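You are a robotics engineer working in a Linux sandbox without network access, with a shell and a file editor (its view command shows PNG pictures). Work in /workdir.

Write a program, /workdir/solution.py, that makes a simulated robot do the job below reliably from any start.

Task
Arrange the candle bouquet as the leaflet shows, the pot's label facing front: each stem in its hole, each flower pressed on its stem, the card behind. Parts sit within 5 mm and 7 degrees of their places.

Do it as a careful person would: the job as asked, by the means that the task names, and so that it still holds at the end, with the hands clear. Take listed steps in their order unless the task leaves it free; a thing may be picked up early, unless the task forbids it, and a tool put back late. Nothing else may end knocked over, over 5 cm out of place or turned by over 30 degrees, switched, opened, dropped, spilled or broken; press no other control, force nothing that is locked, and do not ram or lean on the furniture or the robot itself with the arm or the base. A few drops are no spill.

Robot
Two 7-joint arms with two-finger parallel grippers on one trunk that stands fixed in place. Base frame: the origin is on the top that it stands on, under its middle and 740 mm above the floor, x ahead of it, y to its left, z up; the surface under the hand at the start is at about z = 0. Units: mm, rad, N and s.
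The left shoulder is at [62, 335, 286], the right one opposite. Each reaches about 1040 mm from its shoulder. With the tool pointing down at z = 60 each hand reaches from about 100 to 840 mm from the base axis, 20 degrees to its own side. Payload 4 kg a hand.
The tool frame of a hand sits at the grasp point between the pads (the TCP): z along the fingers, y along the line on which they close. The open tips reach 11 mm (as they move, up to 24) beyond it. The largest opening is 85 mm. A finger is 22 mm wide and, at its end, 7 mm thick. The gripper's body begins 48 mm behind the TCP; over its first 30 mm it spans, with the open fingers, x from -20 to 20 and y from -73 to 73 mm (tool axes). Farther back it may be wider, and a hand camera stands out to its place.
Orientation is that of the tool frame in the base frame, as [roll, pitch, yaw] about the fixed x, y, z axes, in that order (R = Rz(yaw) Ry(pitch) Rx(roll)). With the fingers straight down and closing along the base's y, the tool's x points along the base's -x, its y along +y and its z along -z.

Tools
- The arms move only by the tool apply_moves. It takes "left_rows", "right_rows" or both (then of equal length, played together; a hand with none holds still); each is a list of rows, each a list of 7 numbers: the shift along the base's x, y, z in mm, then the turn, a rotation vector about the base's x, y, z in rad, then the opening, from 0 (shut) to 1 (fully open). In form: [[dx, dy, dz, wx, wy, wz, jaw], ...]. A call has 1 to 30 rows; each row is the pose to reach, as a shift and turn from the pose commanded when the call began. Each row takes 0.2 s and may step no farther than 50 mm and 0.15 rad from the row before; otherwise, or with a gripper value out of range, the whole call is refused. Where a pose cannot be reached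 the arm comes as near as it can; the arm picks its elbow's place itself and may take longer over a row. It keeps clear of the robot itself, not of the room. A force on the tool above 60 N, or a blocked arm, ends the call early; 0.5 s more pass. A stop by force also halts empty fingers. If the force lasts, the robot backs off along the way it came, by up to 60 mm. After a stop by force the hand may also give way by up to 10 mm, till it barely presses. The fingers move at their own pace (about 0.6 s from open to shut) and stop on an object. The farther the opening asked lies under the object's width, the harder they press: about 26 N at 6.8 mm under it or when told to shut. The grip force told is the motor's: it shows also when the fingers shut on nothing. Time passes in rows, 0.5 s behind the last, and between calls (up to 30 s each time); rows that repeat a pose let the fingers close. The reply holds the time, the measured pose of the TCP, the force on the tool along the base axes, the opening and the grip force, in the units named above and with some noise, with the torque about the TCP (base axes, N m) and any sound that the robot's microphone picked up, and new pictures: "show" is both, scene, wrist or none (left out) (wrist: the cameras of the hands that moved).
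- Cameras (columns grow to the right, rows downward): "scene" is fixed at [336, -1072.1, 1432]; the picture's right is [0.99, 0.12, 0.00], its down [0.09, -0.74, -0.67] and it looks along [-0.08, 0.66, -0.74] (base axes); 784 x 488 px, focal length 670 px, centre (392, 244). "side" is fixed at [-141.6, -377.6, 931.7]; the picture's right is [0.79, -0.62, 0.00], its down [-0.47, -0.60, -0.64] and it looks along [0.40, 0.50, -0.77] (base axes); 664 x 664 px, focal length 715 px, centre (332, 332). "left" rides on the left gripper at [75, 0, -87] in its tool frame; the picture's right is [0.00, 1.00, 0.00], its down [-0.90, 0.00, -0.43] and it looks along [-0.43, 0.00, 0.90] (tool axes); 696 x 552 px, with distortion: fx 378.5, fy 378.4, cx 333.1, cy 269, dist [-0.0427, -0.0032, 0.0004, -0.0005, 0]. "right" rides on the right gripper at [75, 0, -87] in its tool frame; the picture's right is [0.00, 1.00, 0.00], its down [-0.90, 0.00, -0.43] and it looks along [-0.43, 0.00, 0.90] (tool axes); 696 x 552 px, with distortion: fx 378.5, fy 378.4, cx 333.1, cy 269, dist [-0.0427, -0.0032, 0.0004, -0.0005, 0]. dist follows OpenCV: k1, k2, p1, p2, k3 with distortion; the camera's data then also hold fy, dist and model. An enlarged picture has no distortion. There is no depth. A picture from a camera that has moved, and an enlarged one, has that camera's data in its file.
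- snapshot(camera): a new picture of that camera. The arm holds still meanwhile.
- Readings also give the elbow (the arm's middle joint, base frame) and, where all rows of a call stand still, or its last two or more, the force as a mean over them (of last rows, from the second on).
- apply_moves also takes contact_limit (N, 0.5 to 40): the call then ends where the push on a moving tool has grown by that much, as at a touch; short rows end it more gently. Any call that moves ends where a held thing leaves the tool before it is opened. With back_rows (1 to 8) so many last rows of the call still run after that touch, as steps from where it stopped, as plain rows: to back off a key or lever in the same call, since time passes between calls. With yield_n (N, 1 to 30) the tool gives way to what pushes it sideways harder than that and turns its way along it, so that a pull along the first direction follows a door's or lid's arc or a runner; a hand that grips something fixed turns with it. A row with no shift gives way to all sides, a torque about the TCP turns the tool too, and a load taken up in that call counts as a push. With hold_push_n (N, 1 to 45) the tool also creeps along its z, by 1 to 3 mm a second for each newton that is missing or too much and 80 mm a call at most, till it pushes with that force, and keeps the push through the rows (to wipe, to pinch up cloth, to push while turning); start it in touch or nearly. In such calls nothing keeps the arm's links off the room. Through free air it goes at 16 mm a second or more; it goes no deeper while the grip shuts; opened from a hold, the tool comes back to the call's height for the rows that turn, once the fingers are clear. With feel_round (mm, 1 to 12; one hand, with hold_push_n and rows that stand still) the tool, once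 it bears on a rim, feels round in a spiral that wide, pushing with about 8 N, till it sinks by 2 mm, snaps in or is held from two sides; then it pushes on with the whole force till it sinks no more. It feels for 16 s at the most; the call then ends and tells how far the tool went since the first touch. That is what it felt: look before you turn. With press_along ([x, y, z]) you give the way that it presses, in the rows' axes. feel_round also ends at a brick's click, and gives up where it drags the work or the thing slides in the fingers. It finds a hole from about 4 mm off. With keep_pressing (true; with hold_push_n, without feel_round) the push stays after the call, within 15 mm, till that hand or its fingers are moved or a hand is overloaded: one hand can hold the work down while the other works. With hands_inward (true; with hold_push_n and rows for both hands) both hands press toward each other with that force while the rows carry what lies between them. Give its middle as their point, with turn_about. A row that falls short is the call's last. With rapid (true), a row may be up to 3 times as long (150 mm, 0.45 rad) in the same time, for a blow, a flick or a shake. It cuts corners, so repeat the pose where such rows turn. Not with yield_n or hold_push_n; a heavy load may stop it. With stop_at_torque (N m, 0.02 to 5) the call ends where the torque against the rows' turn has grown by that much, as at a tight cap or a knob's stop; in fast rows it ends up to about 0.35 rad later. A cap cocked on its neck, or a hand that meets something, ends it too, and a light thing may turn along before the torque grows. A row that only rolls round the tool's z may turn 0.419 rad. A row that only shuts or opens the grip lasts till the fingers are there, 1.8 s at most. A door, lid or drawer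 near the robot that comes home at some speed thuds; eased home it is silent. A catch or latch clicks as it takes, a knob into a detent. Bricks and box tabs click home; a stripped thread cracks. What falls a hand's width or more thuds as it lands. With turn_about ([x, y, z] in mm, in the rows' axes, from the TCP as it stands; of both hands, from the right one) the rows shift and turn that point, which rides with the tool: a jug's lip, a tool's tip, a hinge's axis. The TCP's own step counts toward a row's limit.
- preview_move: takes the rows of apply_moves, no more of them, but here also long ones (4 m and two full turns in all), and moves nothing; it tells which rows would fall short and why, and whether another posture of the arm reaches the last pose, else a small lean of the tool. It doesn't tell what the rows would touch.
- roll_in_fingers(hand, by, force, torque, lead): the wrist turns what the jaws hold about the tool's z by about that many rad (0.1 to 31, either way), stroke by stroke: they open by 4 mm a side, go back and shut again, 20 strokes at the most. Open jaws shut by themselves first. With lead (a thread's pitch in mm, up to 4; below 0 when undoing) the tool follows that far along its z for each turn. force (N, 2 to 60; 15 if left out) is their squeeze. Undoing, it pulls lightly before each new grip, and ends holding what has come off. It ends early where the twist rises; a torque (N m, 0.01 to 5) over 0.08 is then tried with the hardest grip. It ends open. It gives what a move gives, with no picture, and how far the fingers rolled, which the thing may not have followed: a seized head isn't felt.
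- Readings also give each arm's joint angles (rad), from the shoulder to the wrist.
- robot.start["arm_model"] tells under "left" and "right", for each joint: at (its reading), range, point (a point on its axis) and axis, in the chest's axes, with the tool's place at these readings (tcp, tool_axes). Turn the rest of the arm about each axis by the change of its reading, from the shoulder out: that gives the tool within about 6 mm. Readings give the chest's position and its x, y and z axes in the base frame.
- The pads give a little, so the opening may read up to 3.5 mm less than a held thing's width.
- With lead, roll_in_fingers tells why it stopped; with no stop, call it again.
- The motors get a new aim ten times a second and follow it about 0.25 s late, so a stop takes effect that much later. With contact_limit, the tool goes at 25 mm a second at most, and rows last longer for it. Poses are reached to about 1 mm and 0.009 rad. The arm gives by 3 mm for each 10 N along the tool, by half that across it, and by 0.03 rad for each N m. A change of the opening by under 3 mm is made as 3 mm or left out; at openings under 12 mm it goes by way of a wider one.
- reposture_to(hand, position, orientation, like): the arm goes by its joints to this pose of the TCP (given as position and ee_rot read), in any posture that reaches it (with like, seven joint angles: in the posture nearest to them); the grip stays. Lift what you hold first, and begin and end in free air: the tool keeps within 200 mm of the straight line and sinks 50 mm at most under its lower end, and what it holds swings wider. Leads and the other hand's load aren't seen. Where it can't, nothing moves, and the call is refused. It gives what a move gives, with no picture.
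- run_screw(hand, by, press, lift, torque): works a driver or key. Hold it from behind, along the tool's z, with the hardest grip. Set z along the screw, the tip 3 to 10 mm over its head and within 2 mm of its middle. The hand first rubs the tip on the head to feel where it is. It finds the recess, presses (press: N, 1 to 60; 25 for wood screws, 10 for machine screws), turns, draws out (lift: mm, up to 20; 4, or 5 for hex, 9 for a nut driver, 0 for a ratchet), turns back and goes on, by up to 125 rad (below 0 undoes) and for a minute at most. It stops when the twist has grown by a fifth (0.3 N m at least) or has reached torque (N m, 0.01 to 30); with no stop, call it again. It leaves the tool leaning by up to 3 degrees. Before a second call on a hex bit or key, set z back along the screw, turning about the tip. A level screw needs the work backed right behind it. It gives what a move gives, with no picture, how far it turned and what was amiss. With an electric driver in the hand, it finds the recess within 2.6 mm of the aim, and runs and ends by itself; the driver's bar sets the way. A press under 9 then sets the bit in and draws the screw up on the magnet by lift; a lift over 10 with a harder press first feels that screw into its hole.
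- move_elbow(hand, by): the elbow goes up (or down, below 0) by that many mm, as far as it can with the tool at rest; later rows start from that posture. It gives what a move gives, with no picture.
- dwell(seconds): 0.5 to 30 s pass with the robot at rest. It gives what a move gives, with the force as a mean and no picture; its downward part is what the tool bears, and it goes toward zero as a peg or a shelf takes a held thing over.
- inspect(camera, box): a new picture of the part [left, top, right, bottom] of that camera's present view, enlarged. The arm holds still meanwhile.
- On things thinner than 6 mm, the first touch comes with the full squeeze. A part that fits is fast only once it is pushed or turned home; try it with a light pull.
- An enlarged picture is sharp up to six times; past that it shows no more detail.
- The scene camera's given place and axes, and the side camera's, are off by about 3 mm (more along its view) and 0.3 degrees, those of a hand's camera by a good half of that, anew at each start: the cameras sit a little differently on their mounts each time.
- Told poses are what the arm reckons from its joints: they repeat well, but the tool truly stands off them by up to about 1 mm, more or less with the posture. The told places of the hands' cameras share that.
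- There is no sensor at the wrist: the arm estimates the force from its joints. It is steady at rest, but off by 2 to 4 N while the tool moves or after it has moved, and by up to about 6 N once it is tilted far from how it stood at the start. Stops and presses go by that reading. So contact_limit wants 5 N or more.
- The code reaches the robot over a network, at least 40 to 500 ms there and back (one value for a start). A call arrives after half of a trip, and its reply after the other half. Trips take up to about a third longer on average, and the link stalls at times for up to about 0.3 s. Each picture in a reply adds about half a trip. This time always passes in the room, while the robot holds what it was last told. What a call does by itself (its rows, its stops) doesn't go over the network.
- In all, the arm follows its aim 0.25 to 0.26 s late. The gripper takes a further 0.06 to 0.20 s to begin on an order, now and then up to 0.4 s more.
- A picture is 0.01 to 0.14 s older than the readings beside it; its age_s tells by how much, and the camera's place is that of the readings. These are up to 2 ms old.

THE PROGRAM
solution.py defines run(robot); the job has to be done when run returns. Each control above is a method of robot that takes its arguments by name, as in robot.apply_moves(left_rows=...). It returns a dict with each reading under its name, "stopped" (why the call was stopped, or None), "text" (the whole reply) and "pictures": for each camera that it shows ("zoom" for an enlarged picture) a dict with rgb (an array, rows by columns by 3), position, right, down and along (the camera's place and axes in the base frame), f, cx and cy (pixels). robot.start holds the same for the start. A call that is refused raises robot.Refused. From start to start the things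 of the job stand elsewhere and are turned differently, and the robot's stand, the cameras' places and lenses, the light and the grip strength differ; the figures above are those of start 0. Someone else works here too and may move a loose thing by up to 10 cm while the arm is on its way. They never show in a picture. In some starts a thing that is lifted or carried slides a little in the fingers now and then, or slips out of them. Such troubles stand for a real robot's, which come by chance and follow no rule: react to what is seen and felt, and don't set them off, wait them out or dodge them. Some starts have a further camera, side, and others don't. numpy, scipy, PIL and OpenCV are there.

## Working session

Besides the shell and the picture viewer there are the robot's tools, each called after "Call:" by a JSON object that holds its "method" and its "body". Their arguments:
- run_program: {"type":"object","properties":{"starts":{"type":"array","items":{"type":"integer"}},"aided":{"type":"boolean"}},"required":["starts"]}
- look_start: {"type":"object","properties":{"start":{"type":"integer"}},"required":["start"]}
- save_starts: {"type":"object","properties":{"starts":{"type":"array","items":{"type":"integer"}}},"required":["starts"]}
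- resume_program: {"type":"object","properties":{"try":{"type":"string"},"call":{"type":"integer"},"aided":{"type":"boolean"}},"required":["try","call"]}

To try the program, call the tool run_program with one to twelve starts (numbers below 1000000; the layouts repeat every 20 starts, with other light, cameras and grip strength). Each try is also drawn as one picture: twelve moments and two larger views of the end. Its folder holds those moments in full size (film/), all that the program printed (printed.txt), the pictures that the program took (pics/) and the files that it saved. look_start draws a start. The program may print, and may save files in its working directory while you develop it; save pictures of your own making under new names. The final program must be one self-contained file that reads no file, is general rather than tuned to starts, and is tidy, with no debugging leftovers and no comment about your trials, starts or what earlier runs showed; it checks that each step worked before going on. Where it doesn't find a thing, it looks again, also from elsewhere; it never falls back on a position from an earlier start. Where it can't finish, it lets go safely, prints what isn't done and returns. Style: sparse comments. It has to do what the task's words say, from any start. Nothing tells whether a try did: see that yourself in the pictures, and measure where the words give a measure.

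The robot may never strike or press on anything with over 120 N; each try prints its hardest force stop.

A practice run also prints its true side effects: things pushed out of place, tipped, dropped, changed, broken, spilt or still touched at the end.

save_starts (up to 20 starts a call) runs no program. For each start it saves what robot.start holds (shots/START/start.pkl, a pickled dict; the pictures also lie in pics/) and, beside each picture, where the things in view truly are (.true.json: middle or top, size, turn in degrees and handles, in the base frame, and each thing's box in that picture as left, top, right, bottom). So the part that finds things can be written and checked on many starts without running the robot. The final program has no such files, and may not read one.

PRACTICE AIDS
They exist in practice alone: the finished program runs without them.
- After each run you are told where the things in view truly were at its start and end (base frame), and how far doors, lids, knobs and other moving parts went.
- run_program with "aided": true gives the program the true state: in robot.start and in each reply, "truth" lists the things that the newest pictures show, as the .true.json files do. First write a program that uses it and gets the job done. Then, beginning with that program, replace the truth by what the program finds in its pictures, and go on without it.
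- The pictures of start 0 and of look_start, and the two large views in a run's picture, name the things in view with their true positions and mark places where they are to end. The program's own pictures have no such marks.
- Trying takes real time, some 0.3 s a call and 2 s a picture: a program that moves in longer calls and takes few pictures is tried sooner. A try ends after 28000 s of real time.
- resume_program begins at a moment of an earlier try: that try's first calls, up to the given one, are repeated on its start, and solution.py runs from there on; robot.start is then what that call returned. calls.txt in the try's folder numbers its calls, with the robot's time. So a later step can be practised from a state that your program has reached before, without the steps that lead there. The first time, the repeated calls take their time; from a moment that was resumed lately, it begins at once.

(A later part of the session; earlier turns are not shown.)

```bash
cd /workdir/dev; cat p1.py
```

```text
"""Arranges the candle bouquet. Lengths are in mm, forces in N."""
from collections import Counter
from functools import lru_cache
from itertools import product
from typing import NamedTuple

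import cv2
import numpy as np
from scipy.spatial import ConvexHull
from scipy.spatial.transform import Rotation

# The leaflet's steps. Hole 0 is at the back, 1 to 5 follow anticlockwise, 6 is the middle.
STEPS = [('short', 3), ('short', 2), ('short', 4), ('rose', 3), ('daisy', 2), ('daisy', 4),
         ('medium', 1), ('medium', 5), ('tulip', 1), ('tulip', 5), ('long', 6), ('rose', 6),
         ('card', 0)]
HOLES = np.array([[56 * np.cos(a), 56 * np.sin(a), 0] for a in np.arange(6) * np.pi / 3] + [[0, 0, 0]])
STEMS = ('short', 'medium', 'long')
FLOWERS = ('rose', 'daisy', 'tulip')
LENGTH = dict(short=70, medium=100, long=130, card=169, rose=49, daisy=42, tulip=54)
WIDTH = dict(short=7, medium=7, long=7, card=8, rose=42.5, daisy=44, tulip=35)
POT_HEIGHT, HOLE_DEPTH, SOCKET_DEPTH, RACK_DEPTH, PEG_HEIGHT = 61, 35, 11, 26, 12

CAMERA = np.array([75., 0, -87])
UPPER_ARM, FOREARM, WRIST = 420.8, 314.4, 309.5
UP = np.array([0., 0, 1])
ORIGIN = np.zeros(3), np.eye(3)
MATCH = .45  # of an outline with its picture, for a part to count as seen
ATTEMPTS = 8  # at one step
AWKWARD = 20  # the cost of a grip that has to be changed on the way

# Hue, its tolerance, least and most saturation, least brightness against the grey board.
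TINTS = dict(green=(-121, 20, .25, 1.3, -2.6), moss=(-112, 18, .35, 1.2, -2.2),
             teal=(177, 22, .35, 2., -2.6), pink=(20, 24, .3, 1.6, -2.6),
             yellow=(-77, 12, .7, 2., -1.6), brass=(-80, 16, .25, 1.1, -1.1),
             wood=(-54, 15, .28, .9, -2.2), clay=(-33, 13, .45, 1.1, -1.8),
             cream=(-68, 28, .1, .3, -.9), white=(-60, 180, 0, .14, -.6),
             paper=(-60, 400, 0, .3, -1.5))


class Mishap(Exception):
    """A step went wrong and can be tried again."""


def norm(v):
    return np.linalg.norm(v, axis=-1)


def unit(v):
    return v / np.maximum(norm(v), 1e-9)[..., None]


def turn(vector):
    return Rotation.from_rotvec(vector).as_matrix()


def rotvec(matrix):
    return Rotation.from_matrix(matrix).as_rotvec()


def spin(degrees):
    return turn(np.radians(degrees) * UP)


def swing(a, b):
    """The shortest turn from direction a to direction b."""
    axis = np.cross(a, b)
    return turn(unit(axis) * np.arctan2(norm(axis), a @ b))


def angle(a, b):
    return np.degrees(np.arccos(np.clip(unit(a) @ unit(b), -1, 1)))


def tool(yaw, tilt=0):
    """Fingers down; yaw 180 has the camera on the far side, and tilt leans the hand towards it."""
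    return spin(yaw) @ turn([0, -np.radians(tilt), 0]) @ np.diag([-1., 1, -1])


def grid(*ranges):
    return np.stack(np.meshgrid(*ranges, indexing='ij'), -1).reshape(-1, len(ranges)).astype(float)


def circle(radius, count, z=0., start=0.):
    a = np.radians(start) + np.arange(count) * 2 * np.pi / count
    return np.stack([radius * np.cos(a), radius * np.sin(a), np.full(count, float(z))], 1)


# ---------------------------------------------------------------- shapes

class Piece:
    """A convex lump of one colour, whose real outline strays from the model by about rough."""

    def __init__(self, points, tint=None, rough=.2):
        self.hull = ConvexHull(points)
        self.points, self.tint, self.rough = points[self.hull.vertices], tint, rough
        self.planes = np.unique(self.hull.equations.round(4), axis=0)
        self.middle, self.half = (points.max(0) + points.min(0)) / 2, np.ptp(points, axis=0) / 2

    def skin(self):
        weights = np.random.default_rng(0).dirichlet([.6] * 3, 12000 // len(self.hull.simplices))
        points = np.vstack([self.points, *(weights @ self.hull.points[self.hull.simplices])])
        return points[np.unique(np.round(points / 6), axis=0, return_index=True)[1]]

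    def crossing(self, points, eye, margin):
        """Whether the sight line of each point meets the piece at all, and before the point."""
        rate = (eye - points) @ self.planes[:, :3].T + 1e-12
        t = (margin - points @ self.planes[:, :3].T - self.planes[:, 3]) / rate
        enter, leave = np.where(rate < 0, t, -np.inf).max(1), np.where(rate > 0, t, np.inf).min(1)
        return enter < leave, (enter < leave) & (leave > 0) & (enter < 1)


def lathe(profile, tint=None, rough=.2, at=0):
    return Piece(np.vstack([circle(r, 32, h) for h, r in profile]) + at, tint, rough)


def box(x, y, z, tint=None, rough=.2):
    return Piece(grid(x, y, z), tint, rough)


def stem_shape(length):
    return [lathe([(0, 1.3), (4.5, 3.5), (length - SOCKET_DEPTH, 3.5)], 'green'),
            lathe([(length - SOCKET_DEPTH, 3.1), (length - 1.7, 3.1), (length, 1.7)], 'wood')]


def flower_shape(profile, tint):
    return [lathe([(0, 6.8), (11, 7.75)], 'green'), lathe([(11, 7.75), (15, 10.5)], 'green'),
            lathe(profile, tint, 1.2)]


SHAPES = dict(
    {kind: stem_shape(LENGTH[kind]) for kind in STEMS},
    rose=flower_shape([(15, 10.3), (20, 16), (27, 20), (33, 20), (40, 12)], 'pink')
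    + [lathe([(40, 1), (49, 1)], 'paper', .3)],
    tulip=flower_shape([(14, 11), (20, 15), (31, 16.8), (42, 15.3), (49, 11)], 'teal')
    + [lathe([(49, 1), (54, 1)], 'paper', .3)],
    daisy=flower_shape([(15, 10), (23, 20.5), (30, 20.5), (32, 14)], 'white'),
    card=[lathe([(0, 1.3), (4.5, 3.5), (135, 3.5)], 'wood'),
          box((-4, 4), (-27.8, 27.8), (135.2, 168.8), 'cream', .3)],
    pot=[lathe([(-POT_HEIGHT, 68), (-12, 78), (-1.5, 78)])]
    + [lathe([(-.3, 8.7), (0, 8.7)], 'brass', at=hole) for hole in HOLES],
    rack=[box((-28, 28), (-18, 18), (0, RACK_DEPTH))],
    peg=[lathe([(0, 3), (PEG_HEIGHT + SOCKET_DEPTH, 3)])],
    post=[lathe([(0, 55), (450, 55)])])


@lru_cache(None)
def hand_shape(gap):
    """The hand in the tool frame; the first seven pieces are those that its camera sees."""
    y, tip = gap / 2, 24 - 12.5 * (gap / 85) ** 3
    link = [(y, tip - 44), (y + 32, tip - 43), (64 + y / 4, -60 - y / 2), (64 + y / 4, -76 - y / 2.5),
            (40, -100), (5, -100)]
    pieces = []
    for s in (-1, 1):
        pieces += [box((-11, 11), (s * y, s * (y + 7)), (tip - 38, tip), rough=.5),
                   box((-11, 11), (s * y, s * (y + 13)), (tip - 45, tip - 6)),
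                   Piece(np.array([(x, s * a, z) for x in (-19, 19) for a, z in link]))]
    mount = [(64, -92), (85, -82), (98, -104), (35, -124), (35, -112)]
    return pieces + [box((-20, 20), (-42, 42), (-100, -48)), box((-56, -37), (-16, 16), (-120, -82)),
                     Piece(np.array([(x, s, z) for s in (-15, 15) for x, z in mount], float)),
                     box((30, 79), (-48, 48), (-170, -133)),
                     Piece(np.vstack([circle(41, 8, -100), circle(52, 8, -350)]))]


@lru_cache(None)
def skin_of(piece):
    return piece.skin()


class Thing:
    """A shape at a pose. A part's origin is its foot, and its lowest `sunk` mm are out of sight."""

    def __init__(self, kind, p, R=np.eye(3), sunk=-np.inf, pieces=None):
        self.kind, self.p, self.R, self.sunk = kind, np.array(p, float), R, sunk
        self.pieces = pieces or SHAPES[kind]

    @property
    def pose(self):
        return self.p, self.R

    @property
    def axis(self):
        return self.R[:, 2]

    @property
    def top(self):
        return self.at(LENGTH[self.kind])

    @property
    def middle(self):
        return self.at(LENGTH[self.kind] / 2)

    @property
    def ends(self):
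        return np.array([self.at(max(self.sunk, 0)), self.top])

    @property
    def bottom(self):
        return min(self.world(piece.points)[:, 2].min() for piece in self.pieces)

    def at(self, height):
        return self.p + height * self.axis

    def world(self, points):
        return points @ self.R.T + self.p

    def local(self, points):
        return (points - self.p) @ self.R

    def moved(self, p, R):
        return Thing(self.kind, p, R, self.sunk, self.pieces)

    def carried(self, old, new):
        """This thing after the frame that holds it went from pose old to pose new."""
        change = new[1] @ old[1].T
        return self.moved(new[0] + change @ (self.p - old[0]), change @ self.R)

    def cloud(self):
        return self.world(np.vstack([skin_of(piece) for piece in self.pieces]))


def clearance(cloud, things, floor):
    """The least distance of the things from the cloud's points and from the floor, up to 30."""
    least = 30
    for thing in things:
        bottom = thing.bottom
        least = min(least, bottom - floor)
        points = thing.local(cloud[cloud[:, 2] > bottom - 30])
        for piece in thing.pieces:
            near = points[(abs(points - piece.middle) < piece.half + 30).all(1)]
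            if len(near):
                least = min(least, (near @ piece.planes[:, :3].T + piece.planes[:, 3]).max(1).min())
    return least


def hidden(points, eye, things):
    result = np.zeros(len(points), bool)
    for thing in things:
        for piece in thing.pieces:
            result |= piece.crossing(thing.local(points), thing.local(eye), 2 * piece.rough)[1]
    return result


# ---------------------------------------------------------------- vision

def likeness(colours, tint):
    """How well white-balanced colours fit a tint, from 0 to 1."""
    hue, tolerance, low, high, dark = TINTS[tint]
    logs = np.log(np.maximum(colours, 0) + .025)
    red, blue = logs[..., 0] - logs[..., 1], logs[..., 2] - logs[..., 1]
    saturation = np.hypot(red, blue)
    off = (np.degrees(np.arctan2(blue, red)) - hue + 180) % 360 - 180
    misfit = ((off / tolerance) ** 4 + (np.maximum(low - saturation, 0) / (.2 * low + .01)) ** 2
              + (np.maximum(saturation - high, 0) / (.2 * high)) ** 2
              + (np.maximum(dark - logs.mean(-1), 0) / .2) ** 2)
    return 1 / (1 + misfit)


def sample(image, pixels):
    return np.concatenate([cv2.remap(image, pixels[i:i + 30000].astype(np.float32), None, cv2.INTER_LINEAR,
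                                     borderMode=cv2.BORDER_REPLICATE) for i in range(0, len(pixels), 30000)])


def camera_axes(picture):
    return np.array([picture[key] for key in ('right', 'down', 'along')], float).T


class View:
    """A hand camera's picture, with the hand as it stood and the camera's measured faults."""

    def __init__(self, picture, hand, mount, white):
        self.picture, self.hand = picture, hand
        self.height, self.width = picture['rgb'].shape[:2]
        self.set_mount(mount)
        self.set_white(white)
        self.blind = np.zeros((self.height, self.width), np.float32)
        self.ignore([hand])

    def set_mount(self, mount):
        self.axes = turn(self.hand.R @ mount[3:]) @ camera_axes(self.picture)
        self.eye = np.array(self.picture['position']) + self.hand.R @ mount[:3]

    def set_white(self, white):
        self.white, self.maps = np.float32(white), {}

    def project(self, points):
        q = (points - self.eye) @ self.axes
        x, y = np.moveaxis(q[..., :2] / np.maximum(q[..., 2:], 1), -1, 0)
        x, y, lens = np.clip(x, -1.5, 1.5), np.clip(y, -1.5, 1.5), self.picture
        if lens.get('dist') is not None:
            k1, k2, p1, p2, k3 = lens['dist']
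            r = x * x + y * y
            gain = 1 + r * (k1 + r * (k2 + r * k3))
            x, y = (x * gain + 2 * p1 * x * y + p2 * (r + 2 * x * x),
                    y * gain + p1 * (r + 2 * y * y) + 2 * p2 * x * y)
        return np.stack([lens['cx'] + lens['f'] * x, lens['cy'] + lens.get('fy', lens['f']) * y], -1) - .5

    def scale(self, points):
        """Pixels per mm."""
        return self.picture['f'] / np.maximum((points - self.eye) @ self.axes[:, 2], 1)

    def inside(self, pixels, margin=2):
        return ((pixels > margin) & (pixels < np.array([self.width, self.height]) - 1 - margin)).all(-1)

    def colours(self, pixels):
        """White-balanced colours at a table of pixels."""
        return sample(self.picture['rgb'].astype(np.float32), pixels) / self.white

    def tints(self, pixels, tint):
        """Smoothed colours at a table of pixels, with their likeness to a tint as a fourth value."""
        if tint not in self.maps:
            blur = .5 + self.picture['f'] / 2000
            image = cv2.GaussianBlur(self.picture['rgb'].astype(np.float32), (0, 0), blur) / self.white
            self.maps[tint] = np.dstack([image, likeness(image, tint)]).astype(np.float32)
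        return sample(self.maps[tint], pixels)

    def ignore(self, things):
        for thing in things:
            for piece in thing.pieces:
                corners = cv2.convexHull(self.project(thing.world(piece.points)).round().astype(np.int32))
                cv2.fillConvexPoly(self.blind, corners, 1)
                cv2.polylines(self.blind, [corners], True, 1, 3)

    def tinted(self, points, tint):
        """The tints where a table of points appears; NaN where the view is blind."""
        pixels = self.project(points)
        shown = self.inside(pixels) & (sample(self.blind, pixels) == 0)
        return np.where(shown[..., None], self.tints(pixels, tint), np.nan)


def outline(view, thing, others):
    """The thing's visible outline, in parts: (piece, tint beyond it or None, points, outward normals)."""
    eye = thing.local(view.eye)
    for piece in thing.pieces:
        if not piece.tint:
            continue
        pixels = view.project(thing.world(piece.points))
        order = cv2.convexHull(pixels.astype(np.float32), returnPoints=False)[:, 0]
        order = np.append(order, order[0])
        steps = np.diff(pixels[order], axis=0)
        along = np.append(0, np.cumsum(norm(steps)))
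        marks = np.arange(0, along[-1], max(2., view.scale(thing.p) * (.3 + piece.rough), along[-1] / 300))
        side = np.searchsorted(along[:-1], marks, 'right') - 1
        share = ((marks - along[side]) / np.maximum(norm(steps)[side], 1e-9))[:, None]
        points = piece.points[order[side]] * (1 - share) + piece.points[order[side + 1]] * share
        keep = (points[:, 2] > thing.sunk) & view.inside(view.project(thing.world(points)), 8)
        beyond = np.full(len(points), None)
        for other in thing.pieces:
            if other.tint == piece.tint and other is not piece:
                keep &= ~other.crossing(points, eye, .3)[0]
            elif other is not piece:
                anywhere, before = other.crossing(points, eye, 1.5 * other.rough - .5)
                keep &= ~before
                beyond[anywhere] = other.tint
        keep[keep] = ~hidden(thing.world(points[keep]), view.eye, others + [view.hand])
        for tint in dict.fromkeys(beyond[keep]):
            some = keep & (beyond == tint)
            yield piece, tint, points[some], unit(steps[side[some]] @ [[0, -1], [1, 0]])


def contrast(inner, outer):
    return norm(inner - outer) / (norm(inner + outer) / 2 + .1)


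def edge_merit(inner, outer, own, outside, beyond):
    """own: the likeness inside; outside: the likeness there to beyond or, without one, to the same tint."""
    return own * np.tanh(contrast(inner, outer) / .25) * (outside if beyond else 1 - .6 * outside)


def find_edges(view, thing, others, reach):
    """Looks across the model's outline for the place where each piece's colour ends.

    A row holds the model point, the normal, the pixel found, the scale, the roughness, 1 if found
    and the number of the tint.
    """
    rows = []
    for piece, beyond, points, normals in outline(view, thing, others):
        pixels, scale = view.project(thing.world(points)), view.scale(thing.world(points))
        band = int(np.clip(round(scale.mean() * .5), 2, 5))
        half = int(np.ceil(scale.mean() * (reach + 1.5 * piece.rough))) + 1
        lines = pixels[:, None] + (np.arange(-half - 2 * band, half + band) + .5)[:, None] * normals[:, None]
        aside = normals[:, None, ::-1] * [1, -1] * band / 3
        profile = np.mean([view.colours(lines + k * aside) for k in range(-2, 3)], 0)
        sums = np.pad(np.cumsum(profile, 1), ((0, 0), (1, 0), (0, 0)))
        means = (sums[:, band:] - sums[:, :-band]) / band
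        like = likeness(means, piece.tint)
        inner, outer = means[:, band:-band], means[:, 2 * band:]
        own, step = np.maximum(like[:, band:-band], .9 * like[:, :-2 * band]), norm(inner - outer)
        peak = (step[:, 1:-1] >= step[:, :-2]) & (step[:, 1:-1] >= step[:, 2:])
        merit = edge_merit(inner, outer, own, likeness(outer, beyond or piece.tint), beyond)
        merit = (merit * step ** .3)[:, 1:-1] * peak
        best, i = merit.argmax(1) + 1, np.arange(len(points))
        a, b, c = step[i, best - 1], step[i, best], step[i, best + 1]
        shift = best - half + np.clip((c - a) / (2 * (2 * b - a - c) + 1e-9), -.5, .5)
        found = peak[i, best - 1] & (own[i, best] > .3) & (contrast(inner, outer)[i, best] > .06)
        rows.append(np.column_stack([points, normals, pixels + shift[:, None] * normals, scale,
                                     np.hypot(piece.rough, .35 / scale), found,
                                     np.full(len(points), list(TINTS).index(piece.tint))]))
    return np.vstack(rows) if rows else np.zeros((0, 11))


def edge_errors(view, thing, edges):
    """How far the model's outline is from the edges found, in units of their roughness."""
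    off = ((view.project(thing.world(edges[:, :3])) - edges[:, 5:7]) * edges[:, 3:5]).sum(1)
    return off / edges[:, 7] / edges[:, 8]


def adjust(errors, found, x, slack):
    """Robust least squares for x, which is given in units of how far it is expected from zero."""
    for _ in range(5):
        error = errors(x)
        slope = np.stack([(errors(x + 1e-3 * e) - error) / 1e-3 for e in np.eye(len(x))], 1)
        weighted = slope.T * found / (1 + (error / slack) ** 2) ** 2 / 9
        x = x - np.linalg.solve(weighted @ slope + np.eye(len(x)), weighted @ error + x)
    return x


def first_guess(posed, views, others):
    """Samples poses, ever closer about those whose outline lies best on edges of the right colour."""
    thing, tables = posed(np.zeros(6)), []
    for view in views:
        for piece, beyond, points, normals in outline(view, thing, others):
            alike = (normals @ normals.T > .9).sum(1)
            weights = np.cumsum(1 / np.maximum(alike, 5) ** .7)
            some = np.searchsorted(weights, (np.arange(36) + .5) / 36 * weights[-1])
            points, normals = points[some], normals[some] * view.scale(thing.p)
            slope = np.stack([view.project(posed(.5 * e).world(points)) - view.project(posed(-.5 * e).world(points))
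                              for e in np.eye(6)])
            tables.append((view, piece, beyond, view.project(thing.world(points)), slope, normals,
                           min(1, len(alike) / 20)))
    random = np.random.default_rng(0)
    best = np.zeros((1, 6))
    for spread, gap in ((1, 1.4), (.6, 1.2), (.3, 1), (.15, .8), (.06, .6)):
        noise = spread * random.normal(size=(2500, 6)) * random.uniform(.3, 1.3, (2500, 1))
        tried = np.vstack([best, best[random.integers(len(best), size=2500)] + noise])
        worth = -.003 * (tried ** 2).sum(1) * sum(table[-1] for table in tables)
        for view, piece, beyond, pixels, slope, normals, weight in tables:
            moved, across = pixels + np.tensordot(tried, slope, 1), normals * (gap + piece.rough / 2)
            inner = view.tints(moved - across, piece.tint)
            outer = view.tints(moved + across, beyond or piece.tint)
            worth += weight * edge_merit(inner[..., :3], outer[..., :3], inner[..., 3], outer[..., 3], beyond).mean(1)
        best = tried[np.argsort(-worth)[:20]]
    return best[0]


def fit(thing, views, others, play, pivot=None, frame=np.eye(3)):
    """Fits the thing's outline to the views; returns it and how well it matches, up to 1.

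    play is how far it may be from where it is thought to be: three shifts and three turns
    (degrees) about pivot, along frame's axes.
    """
    pivot = thing.p if pivot is None else pivot
    play = np.append(play[:3], np.radians(play[3:]))

    def posed(x):
        change = turn(frame @ (x * play)[3:])
        return thing.carried((pivot, np.eye(3)), (pivot + frame @ (x * play)[:3], change))

    x = first_guess(posed, views, others)
    for reach in (1.5, 1, .6, .5):
        edges = [find_edges(view, posed(x), others, reach) for view in views]
        x = adjust(lambda x: np.concatenate([edge_errors(v, posed(x), e) for v, e in zip(views, edges)]),
                   np.vstack(edges)[:, 9], x, 1 + 4 * reach)
    good = np.concatenate([(abs(edge_errors(v, posed(x), e)) < 2) * e[:, 9] for v, e in zip(views, edges)])
    tints = np.vstack(edges)[:, 10].astype(int)
    counts = np.bincount(tints, minlength=1) + 1e-9
    shares = np.bincount(tints, good, 1) / counts
    return posed(x), np.exp(np.average(np.log(.1 + .9 * shares), weights=counts ** .5)) * min(len(good) / 15, 1)


class Probe(NamedTuple):
    """Spots in a thing's frame that show a tint or, with a weight under 0, must not show it."""
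    points: np.ndarray
    tint: str
    aside: float = 0  # how far to each side the tint has ended
    weight: float = 1
    facing: tuple = (-1, 1)  # the cosines between axis and sight line at which the spots are seen


def probes(kind):
    def line(*heights):
        return np.outer(heights, UP)
    if kind == 'pot':
        return [Probe(np.vstack([circle(32, 6, 0, 30), circle(62, 6, 0, 30)]), 'moss'), Probe(circle(75, 12), 'clay'),
                Probe(np.vstack([hole + circle(7.3, 4) for hole in HOLES]), 'brass')]
    if kind == 'card':
        return [Probe(line(*range(5, 130, 12)), 'wood', 7), Probe(grid([0], [-24, -8, 8, 24], [139, 165]), 'cream'),
                Probe(grid([0], [-35, 35], [142, 162]), 'cream', weight=-.3)]
    if kind in STEMS:
        length = LENGTH[kind]
        return [Probe(line(*np.linspace(3, length - 14, 10)), 'green', 6, 2),
                Probe(line(length - 8, length - 3), 'wood'), Probe(line(length + 1, length + 8), 'green', 6, -1)]
    foot = Probe(line(1, 5, 9), 'green', 12, .5, (-1, .75))
    if kind == 'daisy':
        return [Probe(circle(3.5, 4, 31), 'yellow', facing=(.2, 1)), Probe(circle(15, 8, 26), 'white'), foot]
    tint, radius = ('pink', 20) if kind == 'rose' else ('teal', 16.5)
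    return [Probe(circle(.8 * radius, 8, 30), tint), Probe(line(30), tint, radius + 4), foot]


def scores(thing, view, places, turns):
    """How much the view looks as if the thing stood at each pose; NaN where it can't tell."""
    total, weights = 0, 0
    facing = (unit(view.eye - places) * turns[:, :, 2]).sum(1)
    for probe in probes(thing.kind):
        points = places[:, None] + probe.points[probe.points[:, 2] > thing.sunk] @ np.swapaxes(turns, -1, -2)
        inner = view.tinted(points, probe.tint)
        value = inner[..., 3]
        if probe.aside:
            side = probe.aside * unit(np.cross(points - view.eye, turns[:, None, :, 2]))
            outers = view.tinted(points + side, probe.tint), view.tinted(points - side, probe.tint)
            value = value * np.tanh(np.fmin(*[contrast(inner[..., :3], outer[..., :3]) for outer in outers]) / .25)
        shown = np.isfinite(value).sum(1)
        mean = np.nansum(value, 1) / np.maximum(shown, 1)
        if probe.weight > 0:
            mean[2 * shown < value.shape[1]] = np.nan
        mean[(facing < probe.facing[0]) | (facing > probe.facing[1])] = .35
        total = total + abs(probe.weight) * np.log(.1 + .9 * (mean if probe.weight > 0 else 1 - mean))
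        weights += max(probe.weight, 0)
    return np.exp(total / weights)


def agreement(thing, views, places, turns):
    """The mean score in the views that speak most for each pose."""
    table = [np.concatenate([scores(thing, view, places[i:i + 5000], turns[i:i + 5000])
                             for i in range(0, len(places), 5000)]) for view in views]
    return np.sort(np.nan_to_num(table), 0)[-3:].mean(0)


def showing(views, places, tint, least):
    """The places that show a tint in at least so many views."""
    return places[sum(view.tinted(places[:, None], tint)[:, 0, 3] > .4 for view in views) >= least]


def peaks(values, places, count, apart=25):
    """The indices of the highest values, no two at nearly one place."""
    left, found = np.argsort(-values), []
    while len(left) and len(found) < count:
        found.append(left[0])
        left = left[norm(places[left] - places[left[0]]) > apart]
    return found


def search(thing, views, places, headings):
    """Looks for the thing standing upright at the places; returns (score, thing), the best first."""
    probe = probes(thing.kind)[0]
    places = showing(views, places + probe.points[-2], probe.tint, 1) - probe.points[-2]
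    if not len(places):
        return []
    turns = np.array([spin(heading) for heading in headings])
    values = agreement(thing, views, places, np.tile(turns[len(turns) // 2], (len(places), 1, 1)))
    places = places[np.argsort(-values)[:2000]]
    places, turns = np.repeat(places, len(turns), 0), np.tile(turns, (len(places), 1, 1))
    values = agreement(thing, views, places, turns)
    return [(values[i], thing.moved(places[i], turns[i])) for i in peaks(values, places, 8) if values[i] > .3]


def hunt(kind, views, places, random):
    """Looks for a part in any attitude, starting from the places that show its colours."""
    thing, length, feet, turns = Thing(kind, ORIGIN[0]), LENGTH[kind], [], []
    for probe in probes(kind):
        seeds = showing(views, places, probe.tint, 3)
        if probe.weight > 0 and len(seeds):
            tilts = np.arccos(np.choose(random.choice(3, 30000, p=[.1, .45, .45]), [1, 0, random.uniform(-1, 1, 30000)]))
            turns.append(Rotation.from_euler('yz', np.c_[tilts, random.uniform(0, 2 * np.pi, 30000)]).as_matrix())
            feet.append(random.choice(seeds, 30000) - np.einsum('nij,nj->ni', turns[-1], random.choice(probe.points, 30000)))
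    if not turns:
        return []
    feet, turns = np.vstack(feet), np.vstack(turns)
    for spread, count in ((1, 200), (1, 100), (.8, 60), (.6, 40), (.4, 30), (.3, 20), (.2, 20), (0, 16)):
        values = agreement(thing, views, feet, turns) * (kind in FLOWERS or turns[:, 2, 2] > -.8)
        best = peaks(values, np.c_[feet, feet + length * turns[:, :, 2]], count, 18)
        if not spread:
            return [thing.moved(feet[i], turns[i]) for i in best]
        parents = random.choice(best, 12000)
        sizes = spread * random.uniform(.1, 1, (12000, 1))
        pivots = random.choice([0, .5, 1], (12000, 1)) * length * UP
        changes = turn(sizes * random.normal(size=(12000, 3)) * [18 / length, 18 / length, .5])
        if kind in STEMS:
            changes[::8], pivots[::8] = turn([np.pi, 0, 0]), length / 2 * UP
        shifts = sizes * random.normal(size=(12000, 3)) * [3, 3, length / 8] + pivots - np.einsum('nij,nj->ni', changes, pivots)
        feet = np.vstack([feet[best], feet[parents] + np.einsum('nij,nj->ni', turns[parents], shifts)])
        turns = np.vstack([turns[best], turns[parents] @ changes])


def locate(kind, views, others, places, random):
    """The likely poses of a part among the places, as (part, match), the best first."""
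    play = [2, 2, 2 if kind in FLOWERS else 5, 350 / LENGTH[kind], 350 / LENGTH[kind], 10]
    found = [(part, 0) for part in hunt(kind, views, places, random)]
    for count in (16, 4):
        found = [fit(part, views, others, play, part.middle, part.R) for part, _ in found[:count]]
        found.sort(key=lambda item: -item[1])
    return found
```

```bash
cd /workdir/dev; cat p2.py; cat mk.sh; cat mkdrop.sh; cat dbg.py
```

```text
# ---------------------------------------------------------------- arms

def opening(kind):
    return WIDTH[kind] + (16 if kind in FLOWERS else 20)


class Arm:
    """One arm with its hand and camera. A pose is a pair of position and rotation matrix."""

    def __init__(self, robot, name, readings):
        self.robot, self.name, self.readings = robot, name, readings
        self.side = 1 if name == 'left' else -1
        joints = np.array(robot.start['arm_model'][name]['point'])
        self.shoulder = robot.start['chest position'] + np.append(joints[0, :2], joints[1, 2])
        self.gap = min(85, self.read('finger_gap'))
        self.mount, self.white, self.load, self.heard = np.zeros(6), np.full(3, 145.), None, ''
        self.lens, self.aim = robot.start['pictures'][name], self.pose
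        self.lens_axes = self.pose[1].T @ camera_axes(self.lens)

    def read(self, key):
        return np.array(self.readings[f'{self.name}_{key}'])

    @property
    def pose(self):
        return self.read('position'), Rotation.from_euler('xyz', self.read('ee_rot')).as_matrix()

    def hand(self, pose=None, gap=None):
        gap = self.read('finger_gap') if gap is None else gap
        return Thing('hand', *(pose or self.pose), pieces=hand_shape(int(np.clip(gap, 0, 85))))

    def held(self, pose=None):
        return self.load.carried(ORIGIN, pose or self.pose)

    def hold(self, thing, pose=None):
        self.load = thing.carried(pose or self.pose, ORIGIN)

    def body(self, pose, gap=None):
        """The hand and its load at a pose."""
        if self.load:
            return [self.hand(pose), self.held(pose)]
        return [self.hand(pose, gap or self.gap)]

    def posture(self, p, R):
        """With the elbow up: the room left in the joints (under 0: out of reach) and the hand's roll."""
        reach = p - WRIST * R[:, 2] - self.shoulder
        distance, way = norm(reach), unit(reach)
        cos = np.clip((UPPER_ARM ** 2 + distance ** 2 - FOREARM ** 2) / (2 * UPPER_ARM * distance), -1, 1)
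        elbow = UPPER_ARM * (cos * way + np.sqrt(1 - cos ** 2) * unit(UP - way * way[2]))
        forearm = unit(reach - elbow) @ R
        bend, roll = np.arccos(forearm[2]), np.arctan2(forearm[1], forearm[0])
        room = min((distance - 258) / 40, (718 - distance) / 50, (norm(reach[:2]) - 110) / 50,
                   (bend - .35) / .3, (1.98 - bend) / .2, (2.4 - abs(roll)) / .6, (-R[2, 2] - .5) / .2)
        return room, roll

    def line(self, a, b, step):
        """Poses from a to b, rolling the way that keeps the last joint within its range."""
        change = b[1] @ a[1].T
        twist = np.arctan2(change[1, 0] - change[0, 1], change[0, 0] + change[1, 1])
        lean = rotvec(turn(-twist * UP) @ change)
        options = []
        for twist in (twist, twist - np.sign(twist) * 2 * np.pi)[:1 + (abs(twist) > .5)]:
            count = int(max(norm(b[0] - a[0]) / step, (abs(twist) + norm(lean)) / .13)) + 1
            poses = [(a[0] + t * (b[0] - a[0]), turn(t * twist * UP) @ turn(t * lean) @ a[1])
                     for t in np.arange(1, count + 1) / count]
            rolls = np.unwrap([-self.side * self.read('joint angles')[6]]
                              + [self.posture(*pose)[1] for pose in poses])
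            options.append((abs(rolls[-1]), poses))
        return min(options, key=lambda option: option[0])[1]

    def unwind(self):
        """In free air: takes up the ordinary posture if a turning joint has wound towards its limit."""
        if abs(self.read('joint angles')[[0, 2, 4]]).max() > 1.7:
            like = [.4, .3, 0, 1.5, 0, 1.4, float(-self.side * self.posture(*self.pose)[1])]
            self.readings.update(self.robot.reposture_to(
                hand=self.name, position=self.read('position').tolist(),
                orientation=self.read('ee_rot').tolist(), like=like))
            self.aim = self.pose

    def play(self, poses, **options):
        """Goes through the poses; raises if the load is lost."""
        for first in range(0, len(poses), 20):
            chunk = poses[first:first + 20]
            rows = [[*map(float, p - self.aim[0]), *map(float, rotvec(R @ self.aim[1].T)),
                     float(np.clip(self.gap / 85, 0, 1))] for p, R in chunk]
            reply = self.robot.apply_moves(**{f'{self.name}_rows': rows}, **options)
            self.readings.update(reply)
            self.heard, self.aim = self.heard + reply['text'], chunk[-1]
            if reply['stopped'] or norm(self.aim[0] - self.pose[0]) > 12:
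                self.aim = self.pose
                break
        if self.load and ('left the tool' in reply['text'] or self.read('finger_gap') < 3
                          or self.read('grip_force') < 4):
            self.load = None
            raise Mishap('it slipped out of the fingers')

    def move(self, p, R=None, step=None, **options):
        pose = p, self.aim[1] if R is None else R
        self.play(self.line(self.aim, pose, step or (32 if self.load else 45)), **options)

    def trim(self):
        """In free air: takes part of the gap between the pose asked for and the pose read as an offset."""
        (p, R), (q, S) = self.aim, self.pose
        self.aim = p + .4 * (q - p), turn(.4 * rotvec(S @ R.T)) @ R

    def settle(self, p, R):
        for tolerance in (1, 1.3, 1.6, 3):
            self.trim()
            self.move(p, R)
            if norm(self.pose[0] - p) < tolerance and np.degrees(norm(rotvec(self.pose[1] @ R.T))) < .6 * tolerance:
                return
        raise Mishap('the arm did not get there')

    def lower(self, distance, limit, step=3):
        """Goes down till the push grows by limit; tells whether it did."""
        self.move(self.aim[0] - distance * UP, step=step, contact_limit=limit)
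        return bool(self.readings['stopped'])

    def jaws(self, gap):
        self.gap = gap
        self.play([self.aim] * 3)

    def squeeze(self, width):
        """Shuts on wax by degrees, and only till it is held well."""
        gap = width - 4
        for _ in range(8):
            if self.gap - gap < 3.2:  # the fingers make no smaller change
                self.jaws(self.gap + 3.2)
            self.jaws(gap)
            if self.read('grip_force') > 16:
                return
            gap -= (21 - self.read('grip_force')) / 5

    def let_go(self):
        kind, self.load = self.load.kind, None
        self.jaws(opening(kind))

    def view_of(self, picture):
        R = Rotation.from_matrix(camera_axes(picture) @ self.lens_axes.T).as_matrix()
        hand = self.hand((picture['position'] - R @ CAMERA, R))
        hand.pieces = hand.pieces[:7]
        return View(picture, hand, self.mount, self.white)

    def look(self, points=None, margin=12):
        """A picture, enlarged about the points if any are given."""
        if points is None:
            return self.view_of(self.robot.snapshot(camera=self.name)['pictures'][self.name])
        p, R = self.pose
        right, down, along = (R @ self.lens_axes).T
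        whole = self.view_of(dict(self.lens, position=p + R @ CAMERA, right=right, down=down, along=along))
        pixels, size = whole.project(points), np.array([whole.width, whole.height])
        span = np.ptp(pixels, axis=0) + 2 * margin * whole.scale(points).mean()
        span = size * np.clip((span / size).max(), 1 / 6, 1)
        corner = np.clip((pixels.min(0) + pixels.max(0) - span) / 2, 0, size - span)
        reply = self.robot.inspect(camera=self.name, box=[int(v) for v in (*corner, *(corner + span))])
        return self.view_of(reply['pictures']['zoom'])
#!/bin/sh
cd /workdir; cat dev/p1.py dev/p2.py dev/p3.py > dev/main.py; python3 -m py_compile dev/main.py || exit 1
if [ "$1" = final ]; then cp dev/main.py solution.py; else cat dev/main.py "$@" dev/dbg.py > solution.py; fi
#!/bin/sh
cd /workdir; sed "s/__KINDS__/$1/; s/__N__/$2/" dev/drop.py > dev/_drop.py; dev/mk.sh dev/_drop.py


# ======== practice only ========
import pickle as _pk, time as _tm, traceback as _tb
np.set_printoptions(precision=1, suppress=True, linewidth=200)
_L = open('log.txt', 'a', buffering=1); _REC = []; _S = dict(n=0, truth=None, job=None, tag='', clock=0)
def _log(*a): print(f"{_S['clock']:6.1f}", *a, file=_L)
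_NAME = dict(short='short', medium='medium', long='long', rose='rose', daisy='daisy', tulip='tulip', card='card', pot='flower pot')
def _truth(t):
    c = [x for x in _S['truth'] or [] if _NAME[t.kind] in x['name']]
    m = t.p if t.kind == 'pot' else t.at(LENGTH[t.kind] / 2)
    if not c: return None, None
    x = min(c, key=lambda x: norm(np.array(x['centre']) - m))
    return x, m - x['centre']
def _pack(t): return (t.kind, t.p, t.R, t.sunk)
def _pv(v): return dict(n=v.picture['n'], p=v.hand.p, R=v.hand.R, gap=v.picture['gap'], mount=v.mount_, white=v.white)
_sm = View.set_mount
def _set_mount(self, m): self.mount_ = np.array(m); _sm(self, m)
View.set_mount = _set_mount
class _Spy:
    def __init__(s, r): s.r = r; s.start = r.start; s.Refused = r.Refused
    def __getattr__(s, name):
        def call(**k):
            r = getattr(s.r, name)(**k)
            _S['clock'] = r.get('clock', _S['clock'])
            if r.get('truth') is not None: _S['truth'] = r['truth']
            for pic in (r.get('pictures') or {}).values():
                pic['n'] = _S['n']; _S['n'] += 1
                pic['gap'] = float(_S['job'].arms[0].readings[k['camera'] + '_finger_gap']) if 'camera' in k else 0
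                _REC.append(('pic', pic['n'], _S['tag'], r.get('truth')))
            if name not in ('snapshot', 'inspect', 'preview_move'):
                h = 'left' if 'left_rows' in k or k.get('hand') == 'left' else 'right'
                ex = [l[:70] for l in r['text'].split('\n') if l and not l.startswith(('left_', 'right_', 'chest', 'clock', 'left j', 'right j', 'truth'))]
                _log('    .', h[0], len(k.get(h + '_rows', [])), np.array(r[h + '_position']), 'F', np.array(r[h + '_ft_force']), 'g', r[h + '_finger_gap'], r[h + '_grip_force'], 'q', np.array(r[h + '_joint angles']), ex or '')
            return r
        return call
_fit = fit
def fit(thing, views, others, play, pivot=None, frame=np.eye(3), **k):
    t = _tm.process_time()
    out = _fit(thing, views, others, play, pivot, frame, **k)
    x, e = _truth(out[0])
    _REC.append(('fit', _S['tag'], dict(thing=_pack(thing), views=[_pv(v) for v in views], others=[_pack(o) for o in others if o.kind != 'hand'], play=play, pivot=pivot, frame=frame, out=_pack(out[0]), match=out[1], truth=x, k=k)))
    _log('  fit', _S['tag'], thing.kind, 'pic', [v.picture['n'] for v in views], 'moved', out[0].p - thing.p, 'tilt %.1f' % angle(out[0].axis, UP), 'match', round(out[1] * 100), 'err', e, x and x['tilt'], '%.1fs' % (_tm.process_time() - t))
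    return out
def _wrap(name):
    f = getattr(Job, name)
    def g(self, *a, **k):
        old = _S['tag']; _S['tag'] = name; _S['job'] = self
        if name not in ('check_load', 'check_placed', 'track_pot', 'find_missing'): _log(name, [getattr(x, 'name', x) for x in a if isinstance(x, (tuple, Arm, str))])
        try: out = f(self, *a, **k)
        except Mishap as e:
            if not hasattr(e, 'told'):
                e.told = True; _log('MISHAP in', name, e); print('[%.0f %s]' % (_S['clock'], name), end=' ')
            raise
        finally: _S['tag'] = old
        if name == 'calibrate': _log('  mount', a[0].mount[:3], np.degrees(a[0].mount[3:]).round(2).tolist(), 'pot', self.pot.p, 'white', a[0].white)
        if name == 'survey':
            _REC.append(('survey', _S['n'], _pack(self.pot), [(x.mount, x.white) for x in self.arms], [_pack(t) for t in self.loose]))
            for t in self.loose: _log('  found', t.kind, t.p, t.axis)
        return out
    setattr(Job, name, g)
for _n in 'find_pot calibrate survey pick take insert press hover do check_load check_placed track_pot face_front recover review set_down find_label turn_pot look_closely find_fallen push_free withdraw overview'.split():
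    if hasattr(Job, _n): _wrap(_n)
_hunt = hunt
def hunt(kind, views, places, random):
    t = _tm.process_time(); out = _hunt(kind, views, places, random)
    _REC.append(('hunt', _S['tag'], dict(kind=kind, views=[_pv(v) for v in views], box=(places.min(0), places.max(0)), parts=[_pack(o) for o in _S['job'].parts()], things=[_pack(o) for o in _S['job'].things()], out=[_pack(o) for o in out], truth=[x for x in _S['truth'] or [] if _NAME[kind] in x['name']])))
    _log('  hunt', kind, 'pics', [v.picture['n'] for v in views], '%.1fs' % (_tm.process_time() - t), 'truth', [(x['centre'], x['tilt']) for x in _S['truth'] or [] if _NAME[kind] in x['name']])
    for o in out[:3]: _log('     cand', o.middle, 'tilt %.0f' % angle(o.axis, UP), 'score %.2f' % agreement(o, views, o.p[None], o.R[None])[0])
    return out
_run = run
def run(robot):
    try: _run(_Spy(robot))
    except Exception:
        _log(_tb.format_exc()); print(_tb.format_exc()[-400:])
    finally:
        _pk.dump(_REC, open('rec.pkl', 'wb')); print('t', _S['clock'], 'pics', _S['n'], 'cpu %.0f' % _tm.process_time(), 'MB', __import__('resource').getrusage(0).ru_maxrss // 1000)
```

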